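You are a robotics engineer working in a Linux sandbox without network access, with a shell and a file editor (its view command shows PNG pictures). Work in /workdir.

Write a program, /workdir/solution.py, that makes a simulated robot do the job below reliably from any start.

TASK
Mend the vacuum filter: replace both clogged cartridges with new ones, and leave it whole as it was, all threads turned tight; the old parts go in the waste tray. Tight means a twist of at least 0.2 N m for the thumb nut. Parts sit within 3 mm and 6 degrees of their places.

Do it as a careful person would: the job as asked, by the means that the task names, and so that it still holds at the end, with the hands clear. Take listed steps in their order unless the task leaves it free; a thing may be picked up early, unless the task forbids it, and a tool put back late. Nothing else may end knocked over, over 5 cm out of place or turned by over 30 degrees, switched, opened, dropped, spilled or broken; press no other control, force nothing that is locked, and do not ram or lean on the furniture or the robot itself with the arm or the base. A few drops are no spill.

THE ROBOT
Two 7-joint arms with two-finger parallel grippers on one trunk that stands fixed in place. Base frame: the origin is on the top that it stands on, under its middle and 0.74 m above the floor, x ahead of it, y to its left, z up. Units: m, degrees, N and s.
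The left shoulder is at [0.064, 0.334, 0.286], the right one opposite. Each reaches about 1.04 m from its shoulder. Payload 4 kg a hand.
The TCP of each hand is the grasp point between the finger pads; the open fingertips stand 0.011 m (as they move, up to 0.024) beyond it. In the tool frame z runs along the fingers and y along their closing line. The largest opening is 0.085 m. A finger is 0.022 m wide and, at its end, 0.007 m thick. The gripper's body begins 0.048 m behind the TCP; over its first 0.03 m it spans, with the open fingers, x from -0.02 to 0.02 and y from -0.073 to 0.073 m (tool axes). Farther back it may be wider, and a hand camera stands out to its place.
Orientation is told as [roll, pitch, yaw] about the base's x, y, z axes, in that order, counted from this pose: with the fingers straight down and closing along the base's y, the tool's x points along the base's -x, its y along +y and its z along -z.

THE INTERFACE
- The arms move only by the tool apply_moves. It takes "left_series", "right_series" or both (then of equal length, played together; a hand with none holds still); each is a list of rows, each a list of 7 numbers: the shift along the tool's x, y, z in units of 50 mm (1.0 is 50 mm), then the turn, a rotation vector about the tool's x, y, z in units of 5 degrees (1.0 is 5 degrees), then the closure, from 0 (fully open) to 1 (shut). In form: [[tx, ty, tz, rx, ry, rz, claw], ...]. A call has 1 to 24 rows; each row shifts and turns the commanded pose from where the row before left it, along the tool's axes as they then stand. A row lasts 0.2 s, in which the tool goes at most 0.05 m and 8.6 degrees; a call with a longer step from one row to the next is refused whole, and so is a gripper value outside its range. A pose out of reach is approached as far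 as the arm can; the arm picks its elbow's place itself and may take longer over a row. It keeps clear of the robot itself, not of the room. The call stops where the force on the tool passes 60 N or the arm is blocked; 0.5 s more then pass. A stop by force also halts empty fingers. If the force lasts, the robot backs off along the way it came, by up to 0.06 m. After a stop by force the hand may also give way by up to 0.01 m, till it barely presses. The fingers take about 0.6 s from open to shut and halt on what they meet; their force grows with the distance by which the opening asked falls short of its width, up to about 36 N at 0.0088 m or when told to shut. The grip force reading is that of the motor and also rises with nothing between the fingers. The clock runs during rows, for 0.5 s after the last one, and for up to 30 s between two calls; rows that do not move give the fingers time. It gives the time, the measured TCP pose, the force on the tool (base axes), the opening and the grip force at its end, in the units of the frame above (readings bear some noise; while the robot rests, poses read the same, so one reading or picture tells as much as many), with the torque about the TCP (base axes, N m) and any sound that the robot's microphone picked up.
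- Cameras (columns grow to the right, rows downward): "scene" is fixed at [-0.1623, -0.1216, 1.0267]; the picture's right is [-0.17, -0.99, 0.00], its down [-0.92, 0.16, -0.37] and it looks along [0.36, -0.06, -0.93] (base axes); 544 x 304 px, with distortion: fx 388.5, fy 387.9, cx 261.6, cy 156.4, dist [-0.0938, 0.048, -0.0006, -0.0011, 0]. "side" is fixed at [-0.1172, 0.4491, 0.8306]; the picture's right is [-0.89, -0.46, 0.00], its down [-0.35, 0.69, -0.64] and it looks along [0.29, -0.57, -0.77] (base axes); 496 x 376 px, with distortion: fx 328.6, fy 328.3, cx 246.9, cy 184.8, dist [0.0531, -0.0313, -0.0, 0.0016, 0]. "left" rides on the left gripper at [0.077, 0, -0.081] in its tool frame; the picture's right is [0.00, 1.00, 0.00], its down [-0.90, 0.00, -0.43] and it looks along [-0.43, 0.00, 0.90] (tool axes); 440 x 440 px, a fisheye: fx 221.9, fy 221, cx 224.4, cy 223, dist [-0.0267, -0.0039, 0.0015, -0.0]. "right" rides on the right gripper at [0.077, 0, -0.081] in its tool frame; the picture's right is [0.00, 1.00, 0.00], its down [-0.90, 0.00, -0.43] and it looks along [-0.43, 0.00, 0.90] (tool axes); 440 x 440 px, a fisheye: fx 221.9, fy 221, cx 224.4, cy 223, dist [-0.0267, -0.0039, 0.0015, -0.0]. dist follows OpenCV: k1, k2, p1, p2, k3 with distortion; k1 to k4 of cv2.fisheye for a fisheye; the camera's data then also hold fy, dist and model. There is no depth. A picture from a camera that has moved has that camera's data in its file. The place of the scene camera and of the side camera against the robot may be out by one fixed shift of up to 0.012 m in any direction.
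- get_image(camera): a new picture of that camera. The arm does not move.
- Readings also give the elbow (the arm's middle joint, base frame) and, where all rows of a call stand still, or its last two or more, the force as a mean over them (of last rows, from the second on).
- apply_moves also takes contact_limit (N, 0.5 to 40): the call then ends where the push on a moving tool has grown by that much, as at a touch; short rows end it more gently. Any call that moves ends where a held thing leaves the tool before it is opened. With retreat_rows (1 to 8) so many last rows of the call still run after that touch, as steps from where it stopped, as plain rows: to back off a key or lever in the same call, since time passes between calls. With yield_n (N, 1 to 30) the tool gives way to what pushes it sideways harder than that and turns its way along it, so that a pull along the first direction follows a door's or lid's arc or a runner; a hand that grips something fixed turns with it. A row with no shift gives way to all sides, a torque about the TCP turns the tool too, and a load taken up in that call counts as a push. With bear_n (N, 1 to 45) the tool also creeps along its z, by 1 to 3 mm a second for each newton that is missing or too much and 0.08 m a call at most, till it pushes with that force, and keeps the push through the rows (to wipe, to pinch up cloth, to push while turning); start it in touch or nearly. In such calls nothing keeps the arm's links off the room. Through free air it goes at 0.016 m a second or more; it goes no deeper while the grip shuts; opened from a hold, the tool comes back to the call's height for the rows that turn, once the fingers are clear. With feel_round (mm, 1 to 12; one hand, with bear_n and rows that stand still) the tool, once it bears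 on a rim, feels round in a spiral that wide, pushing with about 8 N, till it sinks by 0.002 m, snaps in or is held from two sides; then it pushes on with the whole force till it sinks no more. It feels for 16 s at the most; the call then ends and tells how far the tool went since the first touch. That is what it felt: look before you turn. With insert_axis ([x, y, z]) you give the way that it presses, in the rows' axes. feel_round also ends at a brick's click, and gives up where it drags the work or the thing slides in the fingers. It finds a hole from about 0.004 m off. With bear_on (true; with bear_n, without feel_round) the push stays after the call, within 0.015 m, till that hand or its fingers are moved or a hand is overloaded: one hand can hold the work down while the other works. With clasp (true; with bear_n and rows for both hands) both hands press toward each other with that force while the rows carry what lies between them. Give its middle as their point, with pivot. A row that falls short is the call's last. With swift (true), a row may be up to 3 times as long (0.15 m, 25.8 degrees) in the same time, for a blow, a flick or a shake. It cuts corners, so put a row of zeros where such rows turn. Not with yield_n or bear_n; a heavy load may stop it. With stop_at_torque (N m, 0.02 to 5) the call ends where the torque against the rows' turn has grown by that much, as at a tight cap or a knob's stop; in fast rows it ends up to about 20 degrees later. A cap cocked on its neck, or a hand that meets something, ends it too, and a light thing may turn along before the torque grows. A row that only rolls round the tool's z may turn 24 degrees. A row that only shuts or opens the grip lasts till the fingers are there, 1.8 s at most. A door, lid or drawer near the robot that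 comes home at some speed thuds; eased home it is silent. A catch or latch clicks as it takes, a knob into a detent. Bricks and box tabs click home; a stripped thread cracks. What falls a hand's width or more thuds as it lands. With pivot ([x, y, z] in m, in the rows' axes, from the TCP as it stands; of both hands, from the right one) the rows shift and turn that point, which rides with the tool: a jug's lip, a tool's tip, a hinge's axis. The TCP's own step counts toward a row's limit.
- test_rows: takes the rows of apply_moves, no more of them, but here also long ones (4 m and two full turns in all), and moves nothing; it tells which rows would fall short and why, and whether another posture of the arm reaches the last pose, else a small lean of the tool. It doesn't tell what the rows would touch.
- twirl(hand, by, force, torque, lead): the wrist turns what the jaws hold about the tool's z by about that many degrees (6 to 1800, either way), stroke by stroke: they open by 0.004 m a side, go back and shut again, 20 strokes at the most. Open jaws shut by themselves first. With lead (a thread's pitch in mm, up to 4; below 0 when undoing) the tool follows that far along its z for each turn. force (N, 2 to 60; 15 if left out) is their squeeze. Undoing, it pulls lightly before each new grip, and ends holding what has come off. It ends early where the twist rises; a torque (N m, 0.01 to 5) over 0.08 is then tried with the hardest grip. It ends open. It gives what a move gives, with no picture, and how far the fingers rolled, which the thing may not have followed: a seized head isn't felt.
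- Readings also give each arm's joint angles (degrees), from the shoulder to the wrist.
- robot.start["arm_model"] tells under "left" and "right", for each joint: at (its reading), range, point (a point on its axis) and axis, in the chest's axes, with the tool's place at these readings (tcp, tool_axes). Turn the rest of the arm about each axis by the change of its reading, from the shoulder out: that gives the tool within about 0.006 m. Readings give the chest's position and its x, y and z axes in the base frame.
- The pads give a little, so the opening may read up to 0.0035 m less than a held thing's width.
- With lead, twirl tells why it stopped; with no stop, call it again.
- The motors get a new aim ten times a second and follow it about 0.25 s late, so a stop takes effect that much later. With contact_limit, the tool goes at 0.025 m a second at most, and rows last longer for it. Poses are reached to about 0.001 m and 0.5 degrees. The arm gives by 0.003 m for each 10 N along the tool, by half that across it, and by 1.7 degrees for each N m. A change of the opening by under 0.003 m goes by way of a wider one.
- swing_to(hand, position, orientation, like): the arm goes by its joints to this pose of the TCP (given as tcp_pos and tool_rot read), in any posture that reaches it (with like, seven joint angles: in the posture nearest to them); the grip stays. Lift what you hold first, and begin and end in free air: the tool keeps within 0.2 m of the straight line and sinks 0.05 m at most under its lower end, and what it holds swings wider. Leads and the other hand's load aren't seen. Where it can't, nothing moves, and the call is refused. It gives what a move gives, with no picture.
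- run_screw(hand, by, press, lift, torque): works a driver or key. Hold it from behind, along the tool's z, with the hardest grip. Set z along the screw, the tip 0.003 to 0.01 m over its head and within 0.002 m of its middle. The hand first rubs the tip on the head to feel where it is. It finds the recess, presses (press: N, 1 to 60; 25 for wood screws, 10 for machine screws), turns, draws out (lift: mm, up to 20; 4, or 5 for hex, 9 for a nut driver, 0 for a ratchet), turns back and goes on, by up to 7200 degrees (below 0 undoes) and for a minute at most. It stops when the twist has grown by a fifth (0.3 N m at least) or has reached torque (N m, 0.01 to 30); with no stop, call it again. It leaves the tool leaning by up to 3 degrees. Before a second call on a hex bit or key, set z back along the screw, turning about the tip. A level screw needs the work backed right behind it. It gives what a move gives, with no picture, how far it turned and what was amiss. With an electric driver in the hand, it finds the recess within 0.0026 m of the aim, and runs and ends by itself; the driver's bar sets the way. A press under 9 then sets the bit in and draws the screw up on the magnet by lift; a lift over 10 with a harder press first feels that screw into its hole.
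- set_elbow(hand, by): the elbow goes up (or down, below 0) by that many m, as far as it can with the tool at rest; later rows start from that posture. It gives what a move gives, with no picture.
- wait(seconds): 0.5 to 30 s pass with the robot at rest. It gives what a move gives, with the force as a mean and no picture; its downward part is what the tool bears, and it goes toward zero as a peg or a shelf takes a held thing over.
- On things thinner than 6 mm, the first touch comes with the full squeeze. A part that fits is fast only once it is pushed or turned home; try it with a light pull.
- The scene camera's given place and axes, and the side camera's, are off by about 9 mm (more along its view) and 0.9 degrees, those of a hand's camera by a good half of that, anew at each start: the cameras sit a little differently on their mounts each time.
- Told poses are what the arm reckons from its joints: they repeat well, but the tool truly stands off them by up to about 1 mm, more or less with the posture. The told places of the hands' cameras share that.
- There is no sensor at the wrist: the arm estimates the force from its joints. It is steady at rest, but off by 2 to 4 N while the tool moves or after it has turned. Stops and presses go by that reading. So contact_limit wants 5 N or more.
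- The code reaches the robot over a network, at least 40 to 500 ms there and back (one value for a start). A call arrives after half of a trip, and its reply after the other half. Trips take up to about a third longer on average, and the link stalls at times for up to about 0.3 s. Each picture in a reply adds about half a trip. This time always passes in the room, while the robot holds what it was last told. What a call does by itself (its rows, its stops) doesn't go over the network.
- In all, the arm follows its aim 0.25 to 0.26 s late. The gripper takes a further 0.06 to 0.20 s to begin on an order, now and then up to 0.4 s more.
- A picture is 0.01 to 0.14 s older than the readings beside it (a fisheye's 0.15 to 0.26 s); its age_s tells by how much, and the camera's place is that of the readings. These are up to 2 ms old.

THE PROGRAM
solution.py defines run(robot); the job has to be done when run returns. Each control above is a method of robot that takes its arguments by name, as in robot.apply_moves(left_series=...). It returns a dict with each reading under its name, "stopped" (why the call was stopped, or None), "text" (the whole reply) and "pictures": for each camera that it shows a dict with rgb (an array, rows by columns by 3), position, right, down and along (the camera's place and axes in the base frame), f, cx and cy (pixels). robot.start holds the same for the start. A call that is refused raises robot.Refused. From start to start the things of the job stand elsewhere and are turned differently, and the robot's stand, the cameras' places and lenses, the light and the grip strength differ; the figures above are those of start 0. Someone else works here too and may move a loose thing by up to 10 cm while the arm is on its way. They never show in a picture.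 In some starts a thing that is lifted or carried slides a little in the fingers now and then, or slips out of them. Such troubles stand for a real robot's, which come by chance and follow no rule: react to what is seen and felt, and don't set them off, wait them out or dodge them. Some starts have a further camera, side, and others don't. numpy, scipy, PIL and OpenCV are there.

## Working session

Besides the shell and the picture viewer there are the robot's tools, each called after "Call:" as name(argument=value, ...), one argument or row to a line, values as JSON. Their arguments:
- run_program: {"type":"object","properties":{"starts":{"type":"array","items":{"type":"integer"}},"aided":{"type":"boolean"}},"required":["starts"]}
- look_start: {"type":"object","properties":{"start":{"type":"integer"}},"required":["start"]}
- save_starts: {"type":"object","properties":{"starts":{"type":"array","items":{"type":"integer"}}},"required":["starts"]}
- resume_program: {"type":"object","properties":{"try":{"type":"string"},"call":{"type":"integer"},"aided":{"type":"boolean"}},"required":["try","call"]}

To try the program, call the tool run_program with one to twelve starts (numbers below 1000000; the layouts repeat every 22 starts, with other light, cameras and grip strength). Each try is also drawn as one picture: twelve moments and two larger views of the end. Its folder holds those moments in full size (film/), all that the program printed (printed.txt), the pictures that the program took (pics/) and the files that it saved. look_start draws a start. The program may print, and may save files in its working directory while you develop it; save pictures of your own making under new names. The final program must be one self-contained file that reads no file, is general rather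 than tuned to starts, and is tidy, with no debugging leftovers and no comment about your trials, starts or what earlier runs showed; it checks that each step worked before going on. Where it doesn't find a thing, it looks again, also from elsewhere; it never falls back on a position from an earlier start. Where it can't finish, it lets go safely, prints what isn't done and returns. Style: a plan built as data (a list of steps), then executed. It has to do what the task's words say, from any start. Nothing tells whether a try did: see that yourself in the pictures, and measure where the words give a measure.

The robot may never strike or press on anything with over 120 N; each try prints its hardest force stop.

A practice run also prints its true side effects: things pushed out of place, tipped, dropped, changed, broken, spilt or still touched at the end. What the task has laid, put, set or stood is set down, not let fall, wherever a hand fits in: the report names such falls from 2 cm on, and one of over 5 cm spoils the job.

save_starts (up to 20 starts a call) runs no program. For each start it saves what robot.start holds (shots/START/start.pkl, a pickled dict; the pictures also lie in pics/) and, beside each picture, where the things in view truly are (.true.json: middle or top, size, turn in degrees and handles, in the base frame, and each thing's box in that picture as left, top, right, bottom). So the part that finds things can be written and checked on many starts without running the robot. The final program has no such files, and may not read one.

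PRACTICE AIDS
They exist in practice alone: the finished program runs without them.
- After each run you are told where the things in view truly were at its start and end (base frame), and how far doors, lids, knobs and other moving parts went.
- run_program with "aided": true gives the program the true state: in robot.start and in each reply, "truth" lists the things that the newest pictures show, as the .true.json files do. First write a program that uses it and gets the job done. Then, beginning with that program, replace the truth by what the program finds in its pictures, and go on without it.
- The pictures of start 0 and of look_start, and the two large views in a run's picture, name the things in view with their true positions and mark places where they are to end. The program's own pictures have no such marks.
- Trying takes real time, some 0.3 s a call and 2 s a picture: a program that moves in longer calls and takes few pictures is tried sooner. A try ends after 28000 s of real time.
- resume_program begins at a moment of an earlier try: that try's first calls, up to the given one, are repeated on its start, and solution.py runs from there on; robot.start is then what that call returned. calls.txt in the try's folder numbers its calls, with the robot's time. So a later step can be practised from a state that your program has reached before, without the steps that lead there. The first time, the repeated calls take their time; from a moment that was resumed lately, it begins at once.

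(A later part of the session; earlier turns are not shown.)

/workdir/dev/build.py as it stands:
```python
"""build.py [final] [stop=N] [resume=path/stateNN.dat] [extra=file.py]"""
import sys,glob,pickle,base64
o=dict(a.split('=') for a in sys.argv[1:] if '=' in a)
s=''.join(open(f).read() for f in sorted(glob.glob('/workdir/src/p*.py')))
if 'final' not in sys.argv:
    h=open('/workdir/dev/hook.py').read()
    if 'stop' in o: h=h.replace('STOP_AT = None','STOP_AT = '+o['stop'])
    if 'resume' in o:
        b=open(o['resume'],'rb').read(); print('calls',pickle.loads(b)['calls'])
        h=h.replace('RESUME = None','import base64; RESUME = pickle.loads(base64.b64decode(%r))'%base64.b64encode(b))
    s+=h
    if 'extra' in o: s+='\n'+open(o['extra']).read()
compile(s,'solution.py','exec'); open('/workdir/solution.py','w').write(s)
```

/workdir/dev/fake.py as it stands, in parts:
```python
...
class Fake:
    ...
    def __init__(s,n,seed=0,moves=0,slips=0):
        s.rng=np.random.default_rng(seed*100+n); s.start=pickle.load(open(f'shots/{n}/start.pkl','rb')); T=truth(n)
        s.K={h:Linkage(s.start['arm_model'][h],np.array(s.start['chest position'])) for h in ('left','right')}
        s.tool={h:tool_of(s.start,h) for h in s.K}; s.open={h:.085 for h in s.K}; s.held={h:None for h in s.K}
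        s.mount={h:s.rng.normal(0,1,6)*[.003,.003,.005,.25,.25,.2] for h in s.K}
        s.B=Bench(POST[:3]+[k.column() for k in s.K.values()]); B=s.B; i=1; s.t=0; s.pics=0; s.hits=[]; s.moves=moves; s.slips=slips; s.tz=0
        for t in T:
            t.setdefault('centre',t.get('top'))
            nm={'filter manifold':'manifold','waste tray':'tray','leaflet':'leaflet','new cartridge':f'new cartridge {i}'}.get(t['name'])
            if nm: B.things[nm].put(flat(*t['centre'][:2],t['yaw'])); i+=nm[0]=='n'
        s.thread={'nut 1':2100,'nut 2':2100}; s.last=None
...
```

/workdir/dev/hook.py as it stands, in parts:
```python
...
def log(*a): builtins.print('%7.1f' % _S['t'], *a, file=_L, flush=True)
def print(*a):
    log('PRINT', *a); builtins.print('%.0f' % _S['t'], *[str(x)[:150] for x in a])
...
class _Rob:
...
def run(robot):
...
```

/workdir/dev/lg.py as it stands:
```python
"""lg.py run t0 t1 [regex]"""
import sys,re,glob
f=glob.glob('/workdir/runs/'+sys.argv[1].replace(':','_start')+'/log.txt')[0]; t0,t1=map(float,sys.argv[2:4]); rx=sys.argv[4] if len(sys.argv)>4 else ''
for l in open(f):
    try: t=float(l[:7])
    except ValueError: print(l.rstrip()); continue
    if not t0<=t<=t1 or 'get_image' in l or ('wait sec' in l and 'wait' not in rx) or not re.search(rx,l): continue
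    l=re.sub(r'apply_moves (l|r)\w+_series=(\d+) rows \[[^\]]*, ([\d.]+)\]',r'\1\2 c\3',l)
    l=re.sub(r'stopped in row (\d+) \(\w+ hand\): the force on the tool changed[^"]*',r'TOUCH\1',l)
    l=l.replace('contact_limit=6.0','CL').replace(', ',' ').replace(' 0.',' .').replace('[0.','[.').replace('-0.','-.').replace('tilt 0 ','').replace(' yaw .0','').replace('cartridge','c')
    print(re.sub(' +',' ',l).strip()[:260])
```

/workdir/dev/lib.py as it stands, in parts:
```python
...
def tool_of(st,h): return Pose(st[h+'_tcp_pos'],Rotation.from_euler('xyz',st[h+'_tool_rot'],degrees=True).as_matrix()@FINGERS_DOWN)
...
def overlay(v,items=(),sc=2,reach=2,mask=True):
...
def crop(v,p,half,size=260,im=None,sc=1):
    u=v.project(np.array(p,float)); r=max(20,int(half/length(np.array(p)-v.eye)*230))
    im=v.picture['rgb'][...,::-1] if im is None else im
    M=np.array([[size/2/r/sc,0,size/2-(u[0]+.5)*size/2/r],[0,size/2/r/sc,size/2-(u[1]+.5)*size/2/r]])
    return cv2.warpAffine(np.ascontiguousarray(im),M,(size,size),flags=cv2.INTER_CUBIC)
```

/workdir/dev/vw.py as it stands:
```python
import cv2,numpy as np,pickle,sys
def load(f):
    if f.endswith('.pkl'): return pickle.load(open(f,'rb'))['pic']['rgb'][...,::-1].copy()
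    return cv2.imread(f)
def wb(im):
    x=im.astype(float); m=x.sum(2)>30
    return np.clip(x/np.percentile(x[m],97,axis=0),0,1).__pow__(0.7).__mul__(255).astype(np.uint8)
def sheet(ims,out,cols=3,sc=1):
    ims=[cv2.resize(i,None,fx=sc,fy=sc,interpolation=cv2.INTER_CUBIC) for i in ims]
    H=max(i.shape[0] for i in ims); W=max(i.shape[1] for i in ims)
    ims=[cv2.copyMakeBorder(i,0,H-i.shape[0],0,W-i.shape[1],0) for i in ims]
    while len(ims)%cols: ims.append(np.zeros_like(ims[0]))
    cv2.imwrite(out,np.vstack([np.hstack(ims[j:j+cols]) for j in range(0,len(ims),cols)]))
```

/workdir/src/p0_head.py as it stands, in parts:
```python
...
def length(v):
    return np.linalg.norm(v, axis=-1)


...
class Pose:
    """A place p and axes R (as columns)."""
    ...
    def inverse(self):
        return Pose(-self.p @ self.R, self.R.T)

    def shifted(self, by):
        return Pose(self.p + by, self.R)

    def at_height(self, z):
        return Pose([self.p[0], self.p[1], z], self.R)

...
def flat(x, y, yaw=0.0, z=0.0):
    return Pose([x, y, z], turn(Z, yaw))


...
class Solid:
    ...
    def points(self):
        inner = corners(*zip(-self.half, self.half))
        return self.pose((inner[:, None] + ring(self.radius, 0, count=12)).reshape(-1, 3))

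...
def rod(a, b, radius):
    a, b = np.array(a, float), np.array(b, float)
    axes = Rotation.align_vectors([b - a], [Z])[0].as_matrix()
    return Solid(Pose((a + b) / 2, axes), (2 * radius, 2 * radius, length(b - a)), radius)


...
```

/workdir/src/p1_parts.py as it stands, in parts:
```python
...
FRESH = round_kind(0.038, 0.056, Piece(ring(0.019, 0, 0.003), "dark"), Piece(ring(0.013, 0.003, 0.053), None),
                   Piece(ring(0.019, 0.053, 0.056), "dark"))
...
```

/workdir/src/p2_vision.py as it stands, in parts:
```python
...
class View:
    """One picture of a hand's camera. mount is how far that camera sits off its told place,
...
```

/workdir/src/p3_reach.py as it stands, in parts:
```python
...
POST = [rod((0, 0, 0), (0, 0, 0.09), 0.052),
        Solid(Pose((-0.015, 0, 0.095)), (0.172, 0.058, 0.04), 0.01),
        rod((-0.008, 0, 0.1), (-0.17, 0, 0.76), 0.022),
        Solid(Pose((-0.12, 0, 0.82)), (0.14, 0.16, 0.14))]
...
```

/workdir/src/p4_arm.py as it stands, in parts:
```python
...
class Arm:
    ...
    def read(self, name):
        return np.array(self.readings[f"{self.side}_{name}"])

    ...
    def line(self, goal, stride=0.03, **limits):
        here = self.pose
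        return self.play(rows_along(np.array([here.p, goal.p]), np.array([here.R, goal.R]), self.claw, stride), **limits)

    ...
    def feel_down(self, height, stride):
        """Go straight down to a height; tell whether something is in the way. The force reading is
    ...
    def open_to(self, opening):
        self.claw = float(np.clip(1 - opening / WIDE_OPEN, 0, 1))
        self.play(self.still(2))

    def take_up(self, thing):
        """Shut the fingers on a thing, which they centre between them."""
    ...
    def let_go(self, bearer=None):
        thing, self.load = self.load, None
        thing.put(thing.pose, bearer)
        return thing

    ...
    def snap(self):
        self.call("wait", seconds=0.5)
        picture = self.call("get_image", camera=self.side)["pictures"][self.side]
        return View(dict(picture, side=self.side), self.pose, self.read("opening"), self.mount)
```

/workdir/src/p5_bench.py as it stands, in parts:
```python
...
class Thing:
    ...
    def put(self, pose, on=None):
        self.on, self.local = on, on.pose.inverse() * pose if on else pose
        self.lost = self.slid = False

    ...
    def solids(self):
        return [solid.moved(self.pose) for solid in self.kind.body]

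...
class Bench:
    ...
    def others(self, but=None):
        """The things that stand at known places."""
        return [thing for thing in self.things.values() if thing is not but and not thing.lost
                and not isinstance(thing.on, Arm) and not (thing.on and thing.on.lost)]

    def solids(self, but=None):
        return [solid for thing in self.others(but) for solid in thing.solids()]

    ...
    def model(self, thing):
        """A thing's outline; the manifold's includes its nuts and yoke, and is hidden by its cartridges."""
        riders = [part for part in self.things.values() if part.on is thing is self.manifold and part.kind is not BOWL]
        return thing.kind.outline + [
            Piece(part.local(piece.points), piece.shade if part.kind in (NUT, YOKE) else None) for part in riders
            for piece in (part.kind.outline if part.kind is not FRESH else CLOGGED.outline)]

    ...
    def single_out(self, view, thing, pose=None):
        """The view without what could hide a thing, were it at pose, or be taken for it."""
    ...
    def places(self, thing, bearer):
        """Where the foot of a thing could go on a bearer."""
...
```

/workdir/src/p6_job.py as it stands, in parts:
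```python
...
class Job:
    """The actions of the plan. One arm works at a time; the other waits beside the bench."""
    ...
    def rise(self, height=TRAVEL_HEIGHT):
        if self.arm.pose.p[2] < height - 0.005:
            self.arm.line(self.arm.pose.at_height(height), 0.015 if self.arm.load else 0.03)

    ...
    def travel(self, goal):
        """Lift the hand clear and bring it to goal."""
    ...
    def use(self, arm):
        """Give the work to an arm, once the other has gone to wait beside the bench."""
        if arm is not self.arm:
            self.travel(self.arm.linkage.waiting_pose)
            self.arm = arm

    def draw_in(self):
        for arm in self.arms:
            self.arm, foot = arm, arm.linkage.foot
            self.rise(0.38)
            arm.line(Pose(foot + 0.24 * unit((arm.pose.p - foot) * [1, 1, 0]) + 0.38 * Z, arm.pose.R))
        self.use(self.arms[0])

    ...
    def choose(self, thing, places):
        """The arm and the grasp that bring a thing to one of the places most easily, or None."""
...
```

```bash
cd /workdir; cat >> dev/lib.py <<'E'
class _A(Arm):
    def __init__(s,side,pose): s.side=side; s._p=pose
    pose=property(lambda s:s._p)
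_COLS=[rod((.06,s*.334,0),(.06,s*.334,.332),.048) for s in (-1,1)]
def W(run,n):
    """view n of a run, and the bench as then believed"""
    f=n if isinstance(n,str) else '/workdir/runs/%s/v%03d.pkl'%(run.replace(':','_start'),n)
    d=pickle.load(open(f,'rb')); st=d['st']; h=d['h']
    v=View(d['pic'],tool_of(st,h),st[h+'_opening'],d['mount']); v.st=st; v.d=d
    B=Bench(POST[:3]+_COLS); obj={**B.things,**{s:_A(s,tool_of(st,s)) for s in ('left','right')},None:None}
    for k,x in d['state']['things'].items():
        t=obj[k]; t.on=obj[x['on']]; t.local=x['local'] and Pose(*x['local']); vars(t).update(x['flags'])
    B.wall=d['state']['wall']; return v,B
def label(im,s):
    im=np.ascontiguousarray(im); cv2.putText(im,s,(3,14),0,.45,(255,255,255),1,cv2.LINE_AA); return im
def show(v,B,name,half=.06,size=300,pose=None,reach=2):
    t=B.things[name]; pose=pose or t.pose; im=overlay(B.single_out(v,t),[(B.model(t),pose)],3,reach)[::-1,::-1]
    return crop(v,pose(t.height/2*Z),half,size,im,3)
E
python3 dev/lg.py 014:6 1110 1135 "VIEW|bowl 2"; python3 dev/lg.py 014:12 1015 1026 "VIEW|c.* 2";python3 dev/lg.py 014:12 1200 1235 "VIEW|yoke"; python3 dev/lg.py 014:17 2021 2028 "VIEW|nut|manif"
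```

```text
1114.2 VIEW 60 left
1114.2 measure bowl 2 match .43 seen 1.00 d .4 at [.2278 .0313 .034 ] ERR [-1.2 .3 -. ] ttilt 0
1114.2 measure bowl 2 match .43 seen 1.00 d .4 at [.2278 .0313 .034 ] ERR [-1.2 .3 -. ] ttilt 0
1114.2 DETECT bowl 2 False
1118.3 VIEW 61 left
1118.3 measure bowl 2 match .32 seen 1.00 d .4 at [.2281 .0312 .034 ] ERR [-.9 .2 -. ] ttilt 0
1118.3 DETECT bowl 2 False
1118.3 measure bowl 2 match .32 seen 1.00 d .4 at [.2281 .0312 .034 ] ERR [-.9 .2 -. ] ttilt 0
1118.3 DETECT bowl 2 False
1118.3 PRINT put the second bowl back: bowl 2 is not where it was
1125.6 VIEW 62 left
1125.6 DETECT bowl 2 False
1129.6 VIEW 63 left
1129.6 DETECT bowl 2 False
1133.0 VIEW 64 left
1133.0 DETECT bowl 2 True at [.2281 .0319 .034 ] ERR [-.9 .9 . ] ttilt 0
1018.3 VIEW 50 right
1018.3 measure manifold match .87 seen .41 d 3.4 at [.183 .1361 .058 ] ERR [ 2. -1.9 -. ] yaw -.5 ttilt 0
1018.3 measure new c 2 match .81 seen 1.00 d 1.3 at [ .3564 -.1932 .028 ] ERR [ .4 -1.2 . ] ttilt 0
1018.3 measure new c 2 match .81 seen 1.00 d 1.3 at [ .3564 -.1932 .028 ] ERR [ .4 -1.2 . ] ttilt 0
1025.3 VIEW 51 right
1025.3 measure bowl 2 match .87 seen .34 d 4.3 at [.259 .0356 .034 ] ERR [-1. 2.6 -. ] ttilt 0
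1025.3 measure new c 2 match .04 seen 1.00 d 4.0 at [ .3566 -.1972 .028 ] ERR [ 47.6 -36.2 . ] ttilt 0
1025.3 DETECT new c 2 False
1025.3 measure new c 2 match .04 seen 1.00 d 4.0 at [ .3566 -.1972 .028 ] ERR [ 47.6 -36.2 . ] ttilt 0
1025.3 DETECT new c 2 False
1025.3 PRINT fit the second new c: new c 2 is not where it was
1200.4 VIEW 67 right
1200.4 STEP 19 put the yoke back calls 472
1209.4 VIEW 68 right
1209.4 measure yoke match .34 seen 1.00 d 1.8 at [ .4058 -.2566 .006 ] ERR [ 1.8 -.6 . ] yaw .4 ttilt 0
1209.4 DETECT yoke False
1209.4 measure yoke match .34 seen 1.00 d 1.8 at [ .4058 -.2566 .006 ] ERR [ 1.8 -.6 . ] yaw .4 ttilt 0
1209.4 DETECT yoke False
1209.4 PRINT put the yoke back: yoke is not where it was
1219.0 VIEW 69 right
1219.0 DETECT yoke False
1226.5 VIEW 70 right
1226.5 DETECT yoke True at [ .4045 -.257 .006 ] ERR [ .5 -1. . ] yaw .2 ttilt 0
1233.0 VIEW 71 right
1233.0 measure yoke match .33 seen 1.00 d 1.1 at [ .4055 -.2566 .006 ] ERR [ 1.5 -.6 . ] yaw .3 ttilt 0
1233.0 DETECT yoke False
1233.0 measure yoke match .33 seen 1.00 d 1.1 at [ .4055 -.2566 .006 ] ERR [ 1.5 -.6 . ] yaw .3 ttilt 0
1233.0 DETECT yoke False
1233.0 PRINT put the yoke back: yoke is not where it was
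2026.8 VIEW 88 left
2026.8 measure manifold match .82 seen 1.00 d 1.6 at [ .1594 -.0788 .058 ] ERR [ .4 -1.8 -. ] yaw .3 ttilt 0
2026.8 measure manifold match .82 seen 1.00 d 1.6 at [ .1594 -.0788 .058 ] ERR [ .4 -1.8 -. ] yaw .3 ttilt 0
2026.8 measure nut 1 match .97 seen 1.00 d .8 at [ .1536 -.1734 .119 ] ERR [ .6 -2.4 -. ] ttilt 0
2026.8 measure nut 2 match .41 seen .75 d 3.8 at [.1653 .0188 .119 ] ERR [ .3 2.8 -. ] ttilt 0
2026.8 PRINT look the filter over: nut 2 is off its place
```

```bash
cd /workdir/dev; python3 - <<'E'
from lib import *
ims=[]
for r,n,name,h in [('014:6',61,'bowl 2',.06),('014:6',60,'bowl 2',.06),('014:12',51,'new cartridge 2',.2),('014:12',68,'yoke',.13),('014:17',88,'nut 2',.05),('014:6',62,'bowl 2',.1)]:
    v,B=W(r,n); t=B.things[name]; ims+=[crop(v,t.middle,h,300),show(v,B,name,h)]
sheet(ims,'../v/a.png',4)
E
```

```text
(no output)
```

View /workdir/v/a.png

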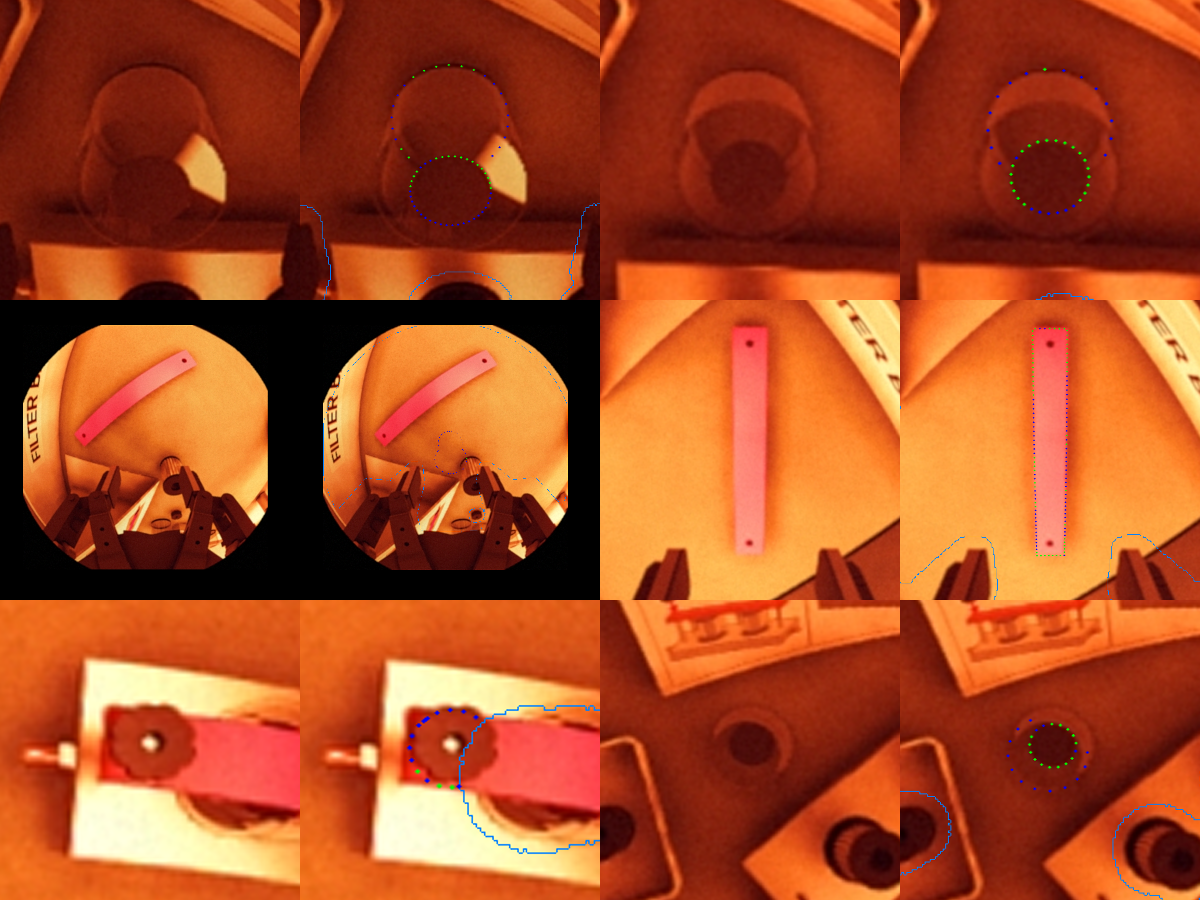

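```bash
cd /workdir; cat > dev/x1.py <<'E'
def run(robot):
    rob = _Rob(robot); job = _S['job'] = Job(rob); B = job.bench; _S['truth'] = robot.start['truth']; i = 1
    for t in _S['truth']:
        nm = {'filter manifold': 'manifold', 'waste tray': 'tray', 'leaflet': 'leaflet', 'new cartridge': f'new cartridge {i}'}.get(t['name'])
        if nm: B.things[nm].put(flat(*t.get('centre', t.get('top'))[:2], t['yaw'])); i += nm[0] == 'n'
    if B.tray.lost: B.tray.put(flat(0.2, 0.3))
    if not B.leaflet.lost: B.wall = B.leaflet.solids()[0].points()[:, 0].max()
    job.draw_in(); out = []
    def rel(tag):
        c = min([t for t in _S['truth'] if t['name'] == 'new cartridge'], key=lambda t: length(job.arm.pose.p - t['centre']))
        q = job.arm.pose.inverse()(c['centre']); log('REL', tag, (q * 1e3).round(1), c['tilt'], c['centre'], job.arm.read('opening')); return q, c
    for k in range(4):
        ch = [(t, job.choose(t, B.places(t, None))) for t in B.others() if t.kind is FRESH]
        ch = [c for c in ch if c[1]]
        if not ch: break
        thing, (arm, grasp) = min(ch, key=lambda c: c[1][1].R[2, 2] + 0.01 * (c[1][0] is not job.arm))
        try:
            job.use(arm); arm.open_to(0.062); job.travel(grasp.at_height(0.2)); arm.line(grasp.at_height(0.1)); arm.snap()
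            q, c = rel('pre'); d = (np.array(c['centre']) - thing.middle) * [1, 1, 0]
            if length(d) > 0.004: out.append(('moved', d)); thing.put(thing.pose.shifted(d)); continue
            arm.line(grasp, 0.015); arm.take_up(thing); q0, c = rel('grip')
            for z in (0.07, 0.1, 0.14, 0.2):
                arm.line(arm.pose.at_height(z), 0.015); rel('up')
            P = arm.pose; job.travel(Pose([0.2, -0.03, 0.2], P.R)); rel('there'); arm.snap(); job.travel(P); q, c = rel('back')
            out.append(((q - q0) * 1e3).round().tolist() + [c['tilt']])
            arm.line(grasp.shifted(0.015 * Z)); arm.feel_down(grasp.p[2], 0.003); arm.let_go(); arm.open_to(0.062); job.rise()
        except Mishap as m:
            rel('mishap'); arm.snap(); q, c = rel('later'); out.append((str(m), c['centre'], c['tilt'])); break
    print(out)
E
python3 dev/build.py extra=dev/x1.py
```

```text
(no output)
```

Call:
run_program(
  starts=[8,10,11,13,15,18,19,21],
  aided=true,
)

```text
start 8: the program ran to its end; ended at 162 s after 84 calls; force stops 0; side effects: none; picture: runs/015_start8/film.png
truly, at the start (base frame, m): filter manifold middle [0.16, 0.051, 0.058], turned -110.0 degrees; new cartridge middle [0.011, -0.117, 0.028], turned -118.0 degrees; filter bowl middle [0.174, 0.091, 0.064], turned -110.0 degrees; new cartridge middle [0.013, -0.23, 0.028], turned -105.0 degrees; filter bowl middle [0.145, 0.012, 0.064], turned -110.0 degrees; filter yoke middle [0.16, 0.051, 0.104], turned -110.0 degrees; thumb nut middle [0.192, 0.139, 0.119], turned -110.0 degrees; thumb nut middle [0.128, -0.037, 0.119], turned -110.0 degrees; clogged cartridge middle [0.174, 0.091, 0.063], turned -110.0 degrees; clogged cartridge middle [0.145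, 0.012, 0.063], turned -110.0 degrees; waste tray top [0.225, 0.345, 0.004], turned -90.0 degrees; leaflet middle [0.413, 0.105, 0.133], turned -87.0 degrees; door lever middle [0.464, 0.812, 0.281], turned to -0.0 degrees (shut 0.0, open 40.0); waste tray middle [0.225, 0.345, 0.015], turned -90.0 degrees
truly, at the end (base frame, m): filter manifold middle [0.16, 0.051, 0.058], turned -110.0 degrees; new cartridge middle [0.01, -0.118, 0.028], turned -109.0 degrees; filter bowl middle [0.174, 0.091, 0.064], turned -110.0 degrees; new cartridge middle [0.013, -0.23, 0.028], turned -105.0 degrees; filter bowl middle [0.145, 0.012, 0.064], turned -110.0 degrees; filter yoke middle [0.16, 0.051, 0.104], turned -110.0 degrees; thumb nut middle [0.192, 0.139, 0.119], turned -110.0 degrees; thumb nut middle [0.128, -0.037, 0.119], turned -110.0 degrees; clogged cartridge middle [0.174, 0.091, 0.063], turned -110.0 degrees; clogged cartridge middle [0.145, 0.012, 0.063], turned -110.0 degrees; waste tray top [0.225, 0.345, 0.004], turned -90.0 degrees; brown mailer left inner wall middle [-0.019, -0.857, 0.002], turned to 0.0 degrees (shut 90.0, open 0.0); brown mailer left wall top middle [-0.019, -0.884, 0.002], turned to -0.0 degrees (shut 90.0, open 0.0); brown mailer left outer wall middle [-0.019, -0.912, 0.002], turned to -0.0 degrees (shut 90.0, open 0.0); brown mailer left back ear middle [0.056, -0.918, 0.002], turned to 0.0 degrees (shut 90.0, open 0.0); brown mailer left front ear middle [-0.093, -0.918, 0.002], turned to -0.0 degrees (shut 90.0, open 0.0)
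truly, parts that move: door lever turns from 0 (shut) to 40 (open) degrees: -0 at the start, -0 to -0 on the way, -0 at the end; brown mailer left inner wall turns from 90 (shut) to 0 (open) degrees: 0 at the start, 0 to 0 on the way, 0 at the end; brown mailer left wall top turns from 90 (shut) to 0 (open) degrees: -0 at the start, -0 to -0 on the way, -0 at the end; brown mailer left outer wall turns from 90 (shut) to 0 (open) degrees: -0 at the start, -0 to -0 on the way, -0 at the end; brown mailer left back ear turns from 90 (shut) to 0 (open) degrees: 0 at the start, 0 to 0 on the way, 0 at the end; brown mailer left front ear turns from 90 (shut) to 0 (open) degrees: -0 at the start, -0 to -0 on the way, -0 at the end
162 [[-1.0, 0.0, -0.0, 0], [-0.0, 0.0, -0.0, 0], [-0.0, 0.0, -0.0, 0], [-0.0, 0.0, -0.0, 0]]

start 10: the program ran to its end; ended at 155 s after 87 calls; force stops 0; side effects: none; picture: runs/015_start10/film.png
truly, at the start (base frame, m): filter manifold middle [0.169, -0.023, 0.058], turned -92.0 degrees; new cartridge middle [0.019, -0.214, 0.028], turned -77.0 degrees; filter bowl middle [0.171, 0.019, 0.064], turned -92.0 degrees; new cartridge middle [-0.005, -0.139, 0.028], turned -84.0 degrees; filter bowl middle [0.167, -0.065, 0.064], turned -92.0 degrees; filter yoke middle [0.169, -0.023, 0.104], turned -92.0 degrees; thumb nut middle [0.173, 0.07, 0.119], turned -92.0 degrees; thumb nut middle [0.166, -0.117, 0.119], turned -92.0 degrees; clogged cartridge middle [0.171, 0.019, 0.063], turned -92.0 degrees; clogged cartridge middle [0.167, -0.065, 0.063], turned -92.0 degrees; waste tray top [0.314, 0.303, 0.004], turned -100.0 degrees; leaflet middle [0.355, -0.048, 0.133], turned -96.0 degrees; waste tray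 middle [0.314, 0.303, 0.015], turned -100.0 degrees
truly, at the end (base frame, m): filter manifold middle [0.169, -0.023, 0.058], turned -92.0 degrees; new cartridge middle [0.019, -0.214, 0.028], turned -77.0 degrees; filter bowl middle [0.171, 0.019, 0.064], turned -92.0 degrees; new cartridge middle [-0.003, -0.139, 0.028], turned -74.0 degrees; filter bowl middle [0.167, -0.065, 0.064], turned -92.0 degrees; filter yoke middle [0.169, -0.023, 0.104], turned -92.0 degrees; thumb nut middle [0.173, 0.07, 0.119], turned -92.0 degrees; thumb nut middle [0.166, -0.117, 0.119], turned -92.0 degrees; clogged cartridge middle [0.171, 0.019, 0.063], turned -92.0 degrees; clogged cartridge middle [0.167, -0.065, 0.063], turned -92.0 degrees; waste tray top [0.314, 0.303, 0.004], turned -100.0 degrees; leaflet middle [0.355, -0.048, 0.133], turned -96.0 degrees; brown mailer left inner wall middle [-0.019, -0.907, 0.002], turned to 0.0 degrees (shut 90.0, open 0.0); brown mailer left wall top middle [-0.019, -0.934, 0.002], turned to -0.0 degrees (shut 90.0, open 0.0)
truly, parts that move: door lever turns from 0 (shut) to 40 (open) degrees: -0 at the start, -0 to -0 on the way, -0 at the end; brown mailer left inner wall turns from 90 (shut) to 0 (open) degrees: 0 at the start, 0 to 0 on the way, 0 at the end; brown mailer left wall top turns from 90 (shut) to 0 (open) degrees: -0 at the start, -0 to -0 on the way, -0 at the end
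155 [[-1.0, 0.0, -0.0, 0], [-0.0, -1.0, -0.0, 0], [-0.0, -1.0, 0.0, 0], [0.0, -1.0, -0.0, 0]]

start 11: the program ran to its end; ended at 151 s after 84 calls; force stops 0; side effects: none; picture: runs/015_start11/film.png
truly, at the start (base frame, m): filter manifold middle [0.194, 0.139, 0.058], turned -99.0 degrees; new cartridge middle [0.168, -0.141, 0.028], turned -108.0 degrees; filter bowl middle [0.201, 0.181, 0.064], turned -99.0 degrees; new cartridge middle [0.073, -0.224, 0.028], turned -82.0 degrees; filter bowl middle [0.188, 0.098, 0.064], turned -99.0 degrees; filter yoke middle [0.194, 0.139, 0.104], turned -99.0 degrees; thumb nut middle [0.209, 0.232, 0.119], turned -99.0 degrees; thumb nut middle [0.18, 0.047, 0.119], turned -99.0 degrees; clogged cartridge middle [0.201, 0.181, 0.063], turned -99.0 degrees; clogged cartridge middle [0.188, 0.098, 0.063], turned -99.0 degrees; waste tray top [0.21, 0.423, 0.004], turned -72.0 degrees; leaflet middle [0.413, 0.145, 0.133], turned -92.0 degrees; waste tray middle [0.21, 0.423, 0.015], turned -72.0 degrees; door lever middle [0.464, 0.861, 0.281], turned to -0.0 degrees (shut 0.0, open 40.0)
truly, at the end (base frame, m): filter manifold middle [0.194, 0.139, 0.058], turned -99.0 degrees; new cartridge middle [0.169, -0.143, 0.028], turned -106.0 degrees; filter bowl middle [0.201, 0.181, 0.064], turned -99.0 degrees; new cartridge middle [0.073, -0.224, 0.028], turned -82.0 degrees; filter bowl middle [0.188, 0.098, 0.064], turned -99.0 degrees; filter yoke middle [0.194, 0.139, 0.104], turned -99.0 degrees; thumb nut middle [0.209, 0.232, 0.119], turned -99.0 degrees; thumb nut middle [0.18, 0.047, 0.119], turned -99.0 degrees; clogged cartridge middle [0.201, 0.181, 0.063], turned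 -99.0 degrees; clogged cartridge middle [0.188, 0.098, 0.063], turned -99.0 degrees; waste tray top [0.21, 0.423, 0.004], turned -72.0 degrees; brown mailer left inner wall middle [-0.019, -0.807, 0.002], turned to 0.0 degrees (shut 90.0, open 0.0); leaflet middle [0.413, 0.145, 0.133], turned -92.0 degrees; brown mailer left wall top middle [-0.019, -0.834, 0.002], turned to -0.0 degrees (shut 90.0, open 0.0); brown mailer left outer wall middle [-0.019, -0.862, 0.002], turned to -0.0 degrees (shut 90.0, open 0.0); brown mailer left back ear middle [0.056, -0.868, 0.002], turned to 0.0 degrees (shut 90.0, open 0.0)
truly, parts that move: door lever turns from 0 (shut) to 40 (open) degrees: -0 at the start, -0 to -0 on the way, -0 at the end; brown mailer left inner wall turns from 90 (shut) to 0 (open) degrees: 0 at the start, 0 to 0 on the way, 0 at the end; brown mailer left wall top turns from 90 (shut) to 0 (open) degrees: -0 at the start, -0 to -0 on the way, -0 at the end; brown mailer left outer wall turns from 90 (shut) to 0 (open) degrees: -0 at the start, -0 to -0 on the way, -0 at the end; brown mailer left front ear turns from 90 (shut) to 0 (open) degrees: -0 at the start, -0 to -0 on the way, -0 at the end; brown mailer left back ear turns from 90 (shut) to 0 (open) degrees: 0 at the start, 0 to 0 on the way, 0 at the end
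151 [[1.0, 0.0, 0.0, 0], [-1.0, -0.0, -0.0, 0], [-0.0, 1.0, -1.0, 0], [-0.0, -0.0, -0.0, 0]]

start 13: the program ran to its end; ended at 113 s after 66 calls; force stops 0; side effects: twin new is still touched; picture: runs/015_start13/film.png
truly, at the start (base frame, m): filter manifold middle [0.172, 0.088, 0.058], turned -76.0 degrees; new cartridge middle [0.039, -0.103, 0.028], turned -87.0 degrees; filter bowl middle [0.162, 0.129, 0.064], turned -76.0 degrees; new cartridge middle [0.124, -0.145, 0.028], turned -116.0 degrees; filter bowl middle [0.182, 0.047, 0.064], turned -76.0 degrees; filter yoke middle [0.172, 0.088, 0.104], turned -76.0 degrees; thumb nut middle [0.15, 0.179, 0.119], turned -76.0 degrees; thumb nut middle [0.195, -0.003, 0.119], turned -76.0 degrees; clogged cartridge middle [0.162, 0.129, 0.063], turned -76.0 degrees; clogged cartridge middle [0.182, 0.047, 0.063], turned -76.0 degrees; waste tray top [0.204, 0.343, 0.004], turned -96.0 degrees; leaflet middle [0.408, 0.173, 0.133], turned -87.0 degrees; waste tray middle [0.204, 0.343, 0.015], turned -96.0 degrees; door lever middle [0.464, 0.861, 0.281], turned to -0.0 degrees (shut 0.0, open 40.0)
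truly, at the end (base frame, m): filter manifold middle [0.172, 0.088, 0.058], turned -76.0 degrees; new cartridge middle [0.037, -0.111, 0.028], turned -90.0 degrees; filter bowl middle [0.162, 0.129, 0.064], turned -76.0 degrees; new cartridge middle [0.124, -0.145, 0.028], turned -116.0 degrees; filter bowl middle [0.182, 0.047, 0.064], turned -76.0 degrees; filter yoke middle [0.172, 0.088, 0.104], turned -76.0 degrees; thumb nut middle [0.15, 0.179, 0.119], turned -76.0 degrees; thumb nut middle [0.195, -0.003, 0.119], turned -76.0 degrees; clogged cartridge middle [0.162, 0.129, 0.063], turned -76.0 degrees; clogged cartridge middle [0.182, 0.047, 0.063], turned -76.0 degrees; waste tray top [0.204, 0.343, 0.004], turned -96.0 degrees; brown mailer left inner wall middle [-0.019, -0.807, 0.002], turned to 0.0 degrees (shut 90.0, open 0.0); brown mailer left wall top middle [-0.019, -0.834, 0.002], turned to -0.0 degrees (shut 90.0, open 0.0); brown mailer left outer wall middle [-0.019, -0.862, 0.002], turned to -0.0 degrees (shut 90.0, open 0.0); brown mailer left back ear middle [0.056, -0.868, 0.002], turned to 0.0 degrees (shut 90.0, open 0.0); brown mailer left front ear middle [-0.094, -0.868, 0.002], turned to -0.0 degrees (shut 90.0, open 0.0)
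truly, parts that move: door lever turns from 0 (shut) to 40 (open) degrees: -0 at the start, -0 to -0 on the way, -0 at the end; brown mailer left inner wall turns from 90 (shut) to 0 (open) degrees: 0 at the start, 0 to 0 on the way, 0 at the end; brown mailer left wall top turns from 90 (shut) to 0 (open) degrees: -0 at the start, -0 to -0 on the way, -0 at the end; brown mailer left outer wall turns from 90 (shut) to 0 (open) degrees: -0 at the start, -0 to -0 on the way, -0 at the end; brown mailer left back ear turns from 90 (shut) to 0 (open) degrees: 0 at the start, 0 to 0 on the way, 0 at the end; brown mailer left front ear turns from 90 (shut) to 0 (open) degrees: -0 at the start, -0 to -0 on the way, -0 at the end
113 [[0.0, 0.0, 0.0, 0], [1.0, 0.0, -10.0, 0], [0.0, -0.0, 0.0, 0], ('new cartridge 1 slipped out of the fingers', [0.037, -0.111, 0.028], 0)]

start 15: the program ran to its end; ended at 142 s after 85 calls; force stops 0; side effects: none; picture: runs/015_start15/film.png
truly, at the start (base frame, m): filter manifold middle [0.193, 0.012, 0.058], turned -60.0 degrees; new cartridge middle [0.161, -0.248, 0.028], turned -63.0 degrees; filter bowl middle [0.172, 0.048, 0.064], turned -60.0 degrees; new cartridge middle [0.029, -0.178, 0.028], turned -60.0 degrees; filter bowl middle [0.214, -0.025, 0.064], turned -60.0 degrees; filter yoke middle [0.193, 0.012, 0.104], turned -60.0 degrees; thumb nut middle [0.146, 0.093, 0.119], turned -60.0 degrees; thumb nut middle [0.24, -0.07, 0.119], turned -60.0 degrees; clogged cartridge middle [0.172, 0.048, 0.063], turned -60.0 degrees; clogged cartridge middle [0.214, -0.025, 0.063], turned -60.0 degrees; waste tray top [0.201, 0.296, 0.004], turned -77.0 degrees; leaflet middle [0.415, -0.008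, 0.133], turned -90.0 degrees; door lever middle [0.464, 0.761, 0.281], turned to -0.0 degrees (shut 0.0, open 40.0); waste tray middle [0.201, 0.296, 0.015], turned -77.0 degrees
truly, at the end (base frame, m): filter manifold middle [0.193, 0.012, 0.058], turned -60.0 degrees; new cartridge middle [0.161, -0.248, 0.028], turned -63.0 degrees; filter bowl middle [0.172, 0.048, 0.064], turned -60.0 degrees; new cartridge middle [0.031, -0.177, 0.028], turned -60.0 degrees; filter bowl middle [0.214, -0.025, 0.064], turned -60.0 degrees; filter yoke middle [0.193, 0.012, 0.104], turned -60.0 degrees; thumb nut middle [0.146, 0.093, 0.119], turned -60.0 degrees; thumb nut middle [0.24, -0.07, 0.119], turned -60.0 degrees; clogged cartridge middle [0.172, 0.048, 0.063], turned -60.0 degrees; clogged cartridge middle [0.214, -0.025, 0.063], turned -60.0 degrees; waste tray top [0.201, 0.296, 0.004], turned -77.0 degrees; leaflet middle [0.415, -0.008, 0.133], turned -90.0 degrees; brown mailer left inner wall middle [-0.019, -0.907, 0.002], turned to 0.0 degrees (shut 90.0, open 0.0); brown mailer left wall top middle [-0.019, -0.934, 0.002], turned to -0.0 degrees (shut 90.0, open 0.0)
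truly, parts that move: door lever turns from 0 (shut) to 40 (open) degrees: -0 at the start, -0 to -0 on the way, -0 at the end; brown mailer left inner wall turns from 90 (shut) to 0 (open) degrees: 0 at the start, 0 to 0 on the way, 0 at the end; brown mailer left wall top turns from 90 (shut) to 0 (open) degrees: -0 at the start, -0 to -0 on the way, -0 at the end
142 [[-0.0, -1.0, -0.0, 0], [0.0, -1.0, -0.0, 0], [-0.0, 0.0, -0.0, 0], [-0.0, 1.0, 1.0, 0]]

start 18: the program ran to its end; ended at 165 s after 85 calls; force stops 0; side effects: none; picture: runs/015_start18/film.png
truly, at the start (base frame, m): filter manifold middle [0.175, 0.089, 0.058], turned -80.0 degrees; new cartridge middle [0.181, -0.142, 0.028], turned -79.0 degrees; filter bowl middle [0.167, 0.13, 0.064], turned -80.0 degrees; new cartridge middle [-0.014, -0.109, 0.028], turned -126.0 degrees; filter bowl middle [0.182, 0.048, 0.064], turned -80.0 degrees; filter yoke middle [0.175, 0.089, 0.104], turned -80.0 degrees; thumb nut middle [0.158, 0.182, 0.119], turned -80.0 degrees; thumb nut middle [0.191, -0.004, 0.119], turned -80.0 degrees; clogged cartridge middle [0.167, 0.13, 0.063], turned -80.0 degrees; clogged cartridge middle [0.182, 0.048, 0.063], turned -80.0 degrees; waste tray top [0.268, 0.417, 0.004], turned -87.0 degrees; leaflet middle [0.416, 0.065, 0.133], turned -90.0 degrees; waste tray middle [0.268, 0.417, 0.015], turned -87.0 degrees; door lever middle [0.464, 0.861, 0.281], turned to -0.0 degrees (shut 0.0, open 40.0)
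truly, at the end (base frame, m): filter manifold middle [0.175, 0.089, 0.058], turned -80.0 degrees; new cartridge middle [0.184, -0.144, 0.028], turned -75.0 degrees; filter bowl middle [0.167, 0.13, 0.064], turned -80.0 degrees; new cartridge middle [-0.014, -0.109, 0.028], turned -126.0 degrees; filter bowl middle [0.182, 0.048, 0.064], turned -80.0 degrees; filter yoke middle [0.175, 0.089, 0.104], turned -80.0 degrees; thumb nut middle [0.158, 0.182, 0.119], turned -80.0 degrees; thumb nut middle [0.191, -0.004, 0.119], turned -80.0 degrees; clogged cartridge middle [0.167, 0.13, 0.063], turned -80.0 degrees; clogged cartridge middle [0.182, 0.048, 0.063], turned -80.0 degrees; waste tray top [0.268, 0.417, 0.004], turned -87.0 degrees; leaflet middle [0.416, 0.065, 0.133], turned -90.0 degrees; brown mailer left inner wall middle [-0.019, -0.807, 0.002], turned to 0.0 degrees (shut 90.0, open 0.0); brown mailer left wall top middle [-0.019, -0.834, 0.002], turned to -0.0 degrees (shut 90.0, open 0.0); brown mailer left outer wall middle [-0.019, -0.862, 0.002], turned to -0.0 degrees (shut 90.0, open 0.0); brown mailer left back ear middle [0.056, -0.868, 0.002], turned to 0.0 degrees (shut 90.0, open 0.0)
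truly, parts that move: door lever turns from 0 (shut) to 40 (open) degrees: -0 at the start, -0 to -0 on the way, -0 at the end; brown mailer left inner wall turns from 90 (shut) to 0 (open) degrees: 0 at the start, 0 to 0 on the way, 0 at the end; brown mailer left wall top turns from 90 (shut) to 0 (open) degrees: -0 at the start, -0 to -0 on the way, -0 at the end; brown mailer left outer wall turns from 90 (shut) to 0 (open) degrees: -0 at the start, -0 to -0 on the way, -0 at the end; brown mailer left back ear turns from 90 (shut) to 0 (open) degrees: 0 at the start, 0 to 0 on the way, 0 at the end; brown mailer left lid wing turns from 90 (shut) to 0 (open) degrees: 0 at the start, 0 to 0 on the way, 0 at the end
165 [[1.0, -0.0, 2.0, 0], [0.0, 0.0, -1.0, 0], [1.0, 1.0, -0.0, 0], [1.0, 0.0, 3.0, 0]]

start 19: the program ran to its end; ended at 124 s after 71 calls; force stops 0; side effects: none; picture: runs/015_start19/film.png
truly, at the start (base frame, m): filter manifold middle [0.18, 0.136, 0.058], turned -116.0 degrees; new cartridge middle [0.148, -0.109, 0.028], turned -55.0 degrees; filter bowl middle [0.198, 0.174, 0.064], turned -116.0 degrees; new cartridge middle [0.056, -0.169, 0.028], turned -88.0 degrees; filter bowl middle [0.161, 0.099, 0.064], turned -116.0 degrees; filter yoke middle [0.18, 0.136, 0.104], turned -116.0 degrees; thumb nut middle [0.221, 0.221, 0.119], turned -116.0 degrees; thumb nut middle [0.138, 0.052, 0.119], turned -116.0 degrees; clogged cartridge middle [0.198, 0.174, 0.063], turned -116.0 degrees; clogged cartridge middle [0.161, 0.099, 0.063], turned -116.0 degrees; waste tray top [0.228, 0.427, 0.004], turned -77.0 degrees; leaflet middle [0.412, 0.086, 0.133], turned -88.0 degrees; door lever middle [0.464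, 0.861, 0.281], turned to -0.0 degrees (shut 0.0, open 40.0); waste tray middle [0.228, 0.427, 0.015], turned -77.0 degrees
truly, at the end (base frame, m): filter manifold middle [0.18, 0.136, 0.058], turned -116.0 degrees; new cartridge middle [0.236, -0.127, 0.028], turned -59.0 degrees; filter bowl middle [0.198, 0.174, 0.064], turned -116.0 degrees; new cartridge middle [0.056, -0.169, 0.028], turned -88.0 degrees; filter bowl middle [0.161, 0.099, 0.064], turned -116.0 degrees; filter yoke middle [0.18, 0.136, 0.104], turned -116.0 degrees; thumb nut middle [0.221, 0.221, 0.119], turned -116.0 degrees; thumb nut middle [0.138, 0.052, 0.119], turned -116.0 degrees; clogged cartridge middle [0.198, 0.174, 0.063], turned -116.0 degrees; clogged cartridge middle [0.161, 0.099, 0.063], turned -116.0 degrees; waste tray top [0.228, 0.427, 0.004], turned -77.0 degrees; leaflet middle [0.412, 0.086, 0.133], turned -88.0 degrees; brown mailer left inner wall middle [-0.019, -0.807, 0.002], turned to 0.0 degrees (shut 90.0, open 0.0); brown mailer left wall top middle [-0.019, -0.834, 0.002], turned to -0.0 degrees (shut 90.0, open 0.0); brown mailer left outer wall middle [-0.019, -0.862, 0.002], turned to -0.0 degrees (shut 90.0, open 0.0); brown mailer left back ear middle [0.056, -0.868, 0.002], turned to 0.0 degrees (shut 90.0, open 0.0)
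truly, parts that move: door lever turns from 0 (shut) to 40 (open) degrees: -0 at the start, -0 to -0 on the way, -0 at the end; brown mailer left inner wall turns from 90 (shut) to 0 (open) degrees: 0 at the start, 0 to 0 on the way, 0 at the end; brown mailer left wall top turns from 90 (shut) to 0 (open) degrees: -0 at the start, -0 to -0 on the way, -0 at the end; brown mailer left outer wall turns from 90 (shut) to 0 (open) degrees: -0 at the start, -0 to -0 on the way, -0 at the end; brown mailer left back ear turns from 90 (shut) to 0 (open) degrees: 0 at the start, 0 to 0 on the way, 0 at the end; brown mailer left front ear turns from 90 (shut) to 0 (open) degrees: -0 at the start, -0 to -0 on the way, -0 at the end
124 [[-0.0, -0.0, 0.0, 0], ('moved', array([ 0.0874, -0.0186, -0.    ])), [-0.0, 1.0, 0.0, 0], [-0.0, 0.0, -0.0, 0]]

start 21: the program ran to its end; ended at 125 s after 84 calls; force stops 0; side effects: none; picture: runs/015_start21/film.png
truly, at the start (base frame, m): filter manifold middle [0.164, 0.101, 0.058], turned -98.0 degrees; new cartridge middle [0.161, -0.107, 0.028], turned -65.0 degrees; filter bowl middle [0.17, 0.143, 0.064], turned -98.0 degrees; new cartridge middle [0.06, -0.096, 0.028], turned -60.0 degrees; filter bowl middle [0.158, 0.06, 0.064], turned -98.0 degrees; filter yoke middle [0.164, 0.101, 0.104], turned -98.0 degrees; thumb nut middle [0.177, 0.194, 0.119], turned -98.0 degrees; thumb nut middle [0.15, 0.008, 0.119], turned -98.0 degrees; clogged cartridge middle [0.17, 0.143, 0.063], turned -98.0 degrees; clogged cartridge middle [0.158, 0.06, 0.063], turned -98.0 degrees; waste tray top [0.237, 0.389, 0.004], turned -122.0 degrees; leaflet middle [0.411, 0.055, 0.133], turned -88.0 degrees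; door lever middle [0.464, 0.861, 0.281], turned to -0.0 degrees (shut 0.0, open 40.0); waste tray middle [0.237, 0.389, 0.015], turned -122.0 degrees
truly, at the end (base frame, m): filter manifold middle [0.164, 0.101, 0.058], turned -98.0 degrees; new cartridge middle [0.16, -0.11, 0.028], turned -60.0 degrees; filter bowl middle [0.17, 0.143, 0.064], turned -98.0 degrees; new cartridge middle [0.06, -0.096, 0.028], turned -60.0 degrees; filter bowl middle [0.158, 0.06, 0.064], turned -98.0 degrees; filter yoke middle [0.164, 0.101, 0.104], turned -98.0 degrees; thumb nut middle [0.177, 0.194, 0.119], turned -98.0 degrees; thumb nut middle [0.15, 0.008, 0.119], turned -98.0 degrees; clogged cartridge middle [0.17, 0.143, 0.063], turned -98.0 degrees; clogged cartridge middle [0.158, 0.06, 0.063], turned -98.0 degrees; waste tray top [0.237, 0.389, 0.004], turned -122.0 degrees; leaflet middle [0.411, 0.055, 0.133], turned -88.0 degrees; brown mailer left inner wall middle [-0.019, -0.807, 0.002], turned to 0.0 degrees (shut 90.0, open 0.0); brown mailer left wall top middle [-0.019, -0.834, 0.002], turned to -0.0 degrees (shut 90.0, open 0.0); brown mailer left outer wall middle [-0.019, -0.862, 0.002], turned to -0.0 degrees (shut 90.0, open 0.0); brown mailer left back ear middle [0.056, -0.868, 0.002], turned to 0.0 degrees (shut 90.0, open 0.0)
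truly, parts that move: door lever turns from 0 (shut) to 40 (open) degrees: -0 at the start, -0 to -0 on the way, -0 at the end; brown mailer left inner wall turns from 90 (shut) to 0 (open) degrees: 0 at the start, 0 to 0 on the way, 0 at the end; brown mailer left wall top turns from 90 (shut) to 0 (open) degrees: -0 at the start, -0 to -0 on the way, -0 at the end; brown mailer left outer wall turns from 90 (shut) to 0 (open) degrees: -0 at the start, -0 to -0 on the way, -0 at the end; brown mailer left back ear turns from 90 (shut) to 0 (open) degrees: 0 at the start, 0 to 0 on the way, 0 at the end
125 [[-0.0, 0.0, 0.0, 0], [0.0, 0.0, -0.0, 0], [1.0, 0.0, -0.0, 0], [-1.0, 0.0, -0.0, 0]]
```

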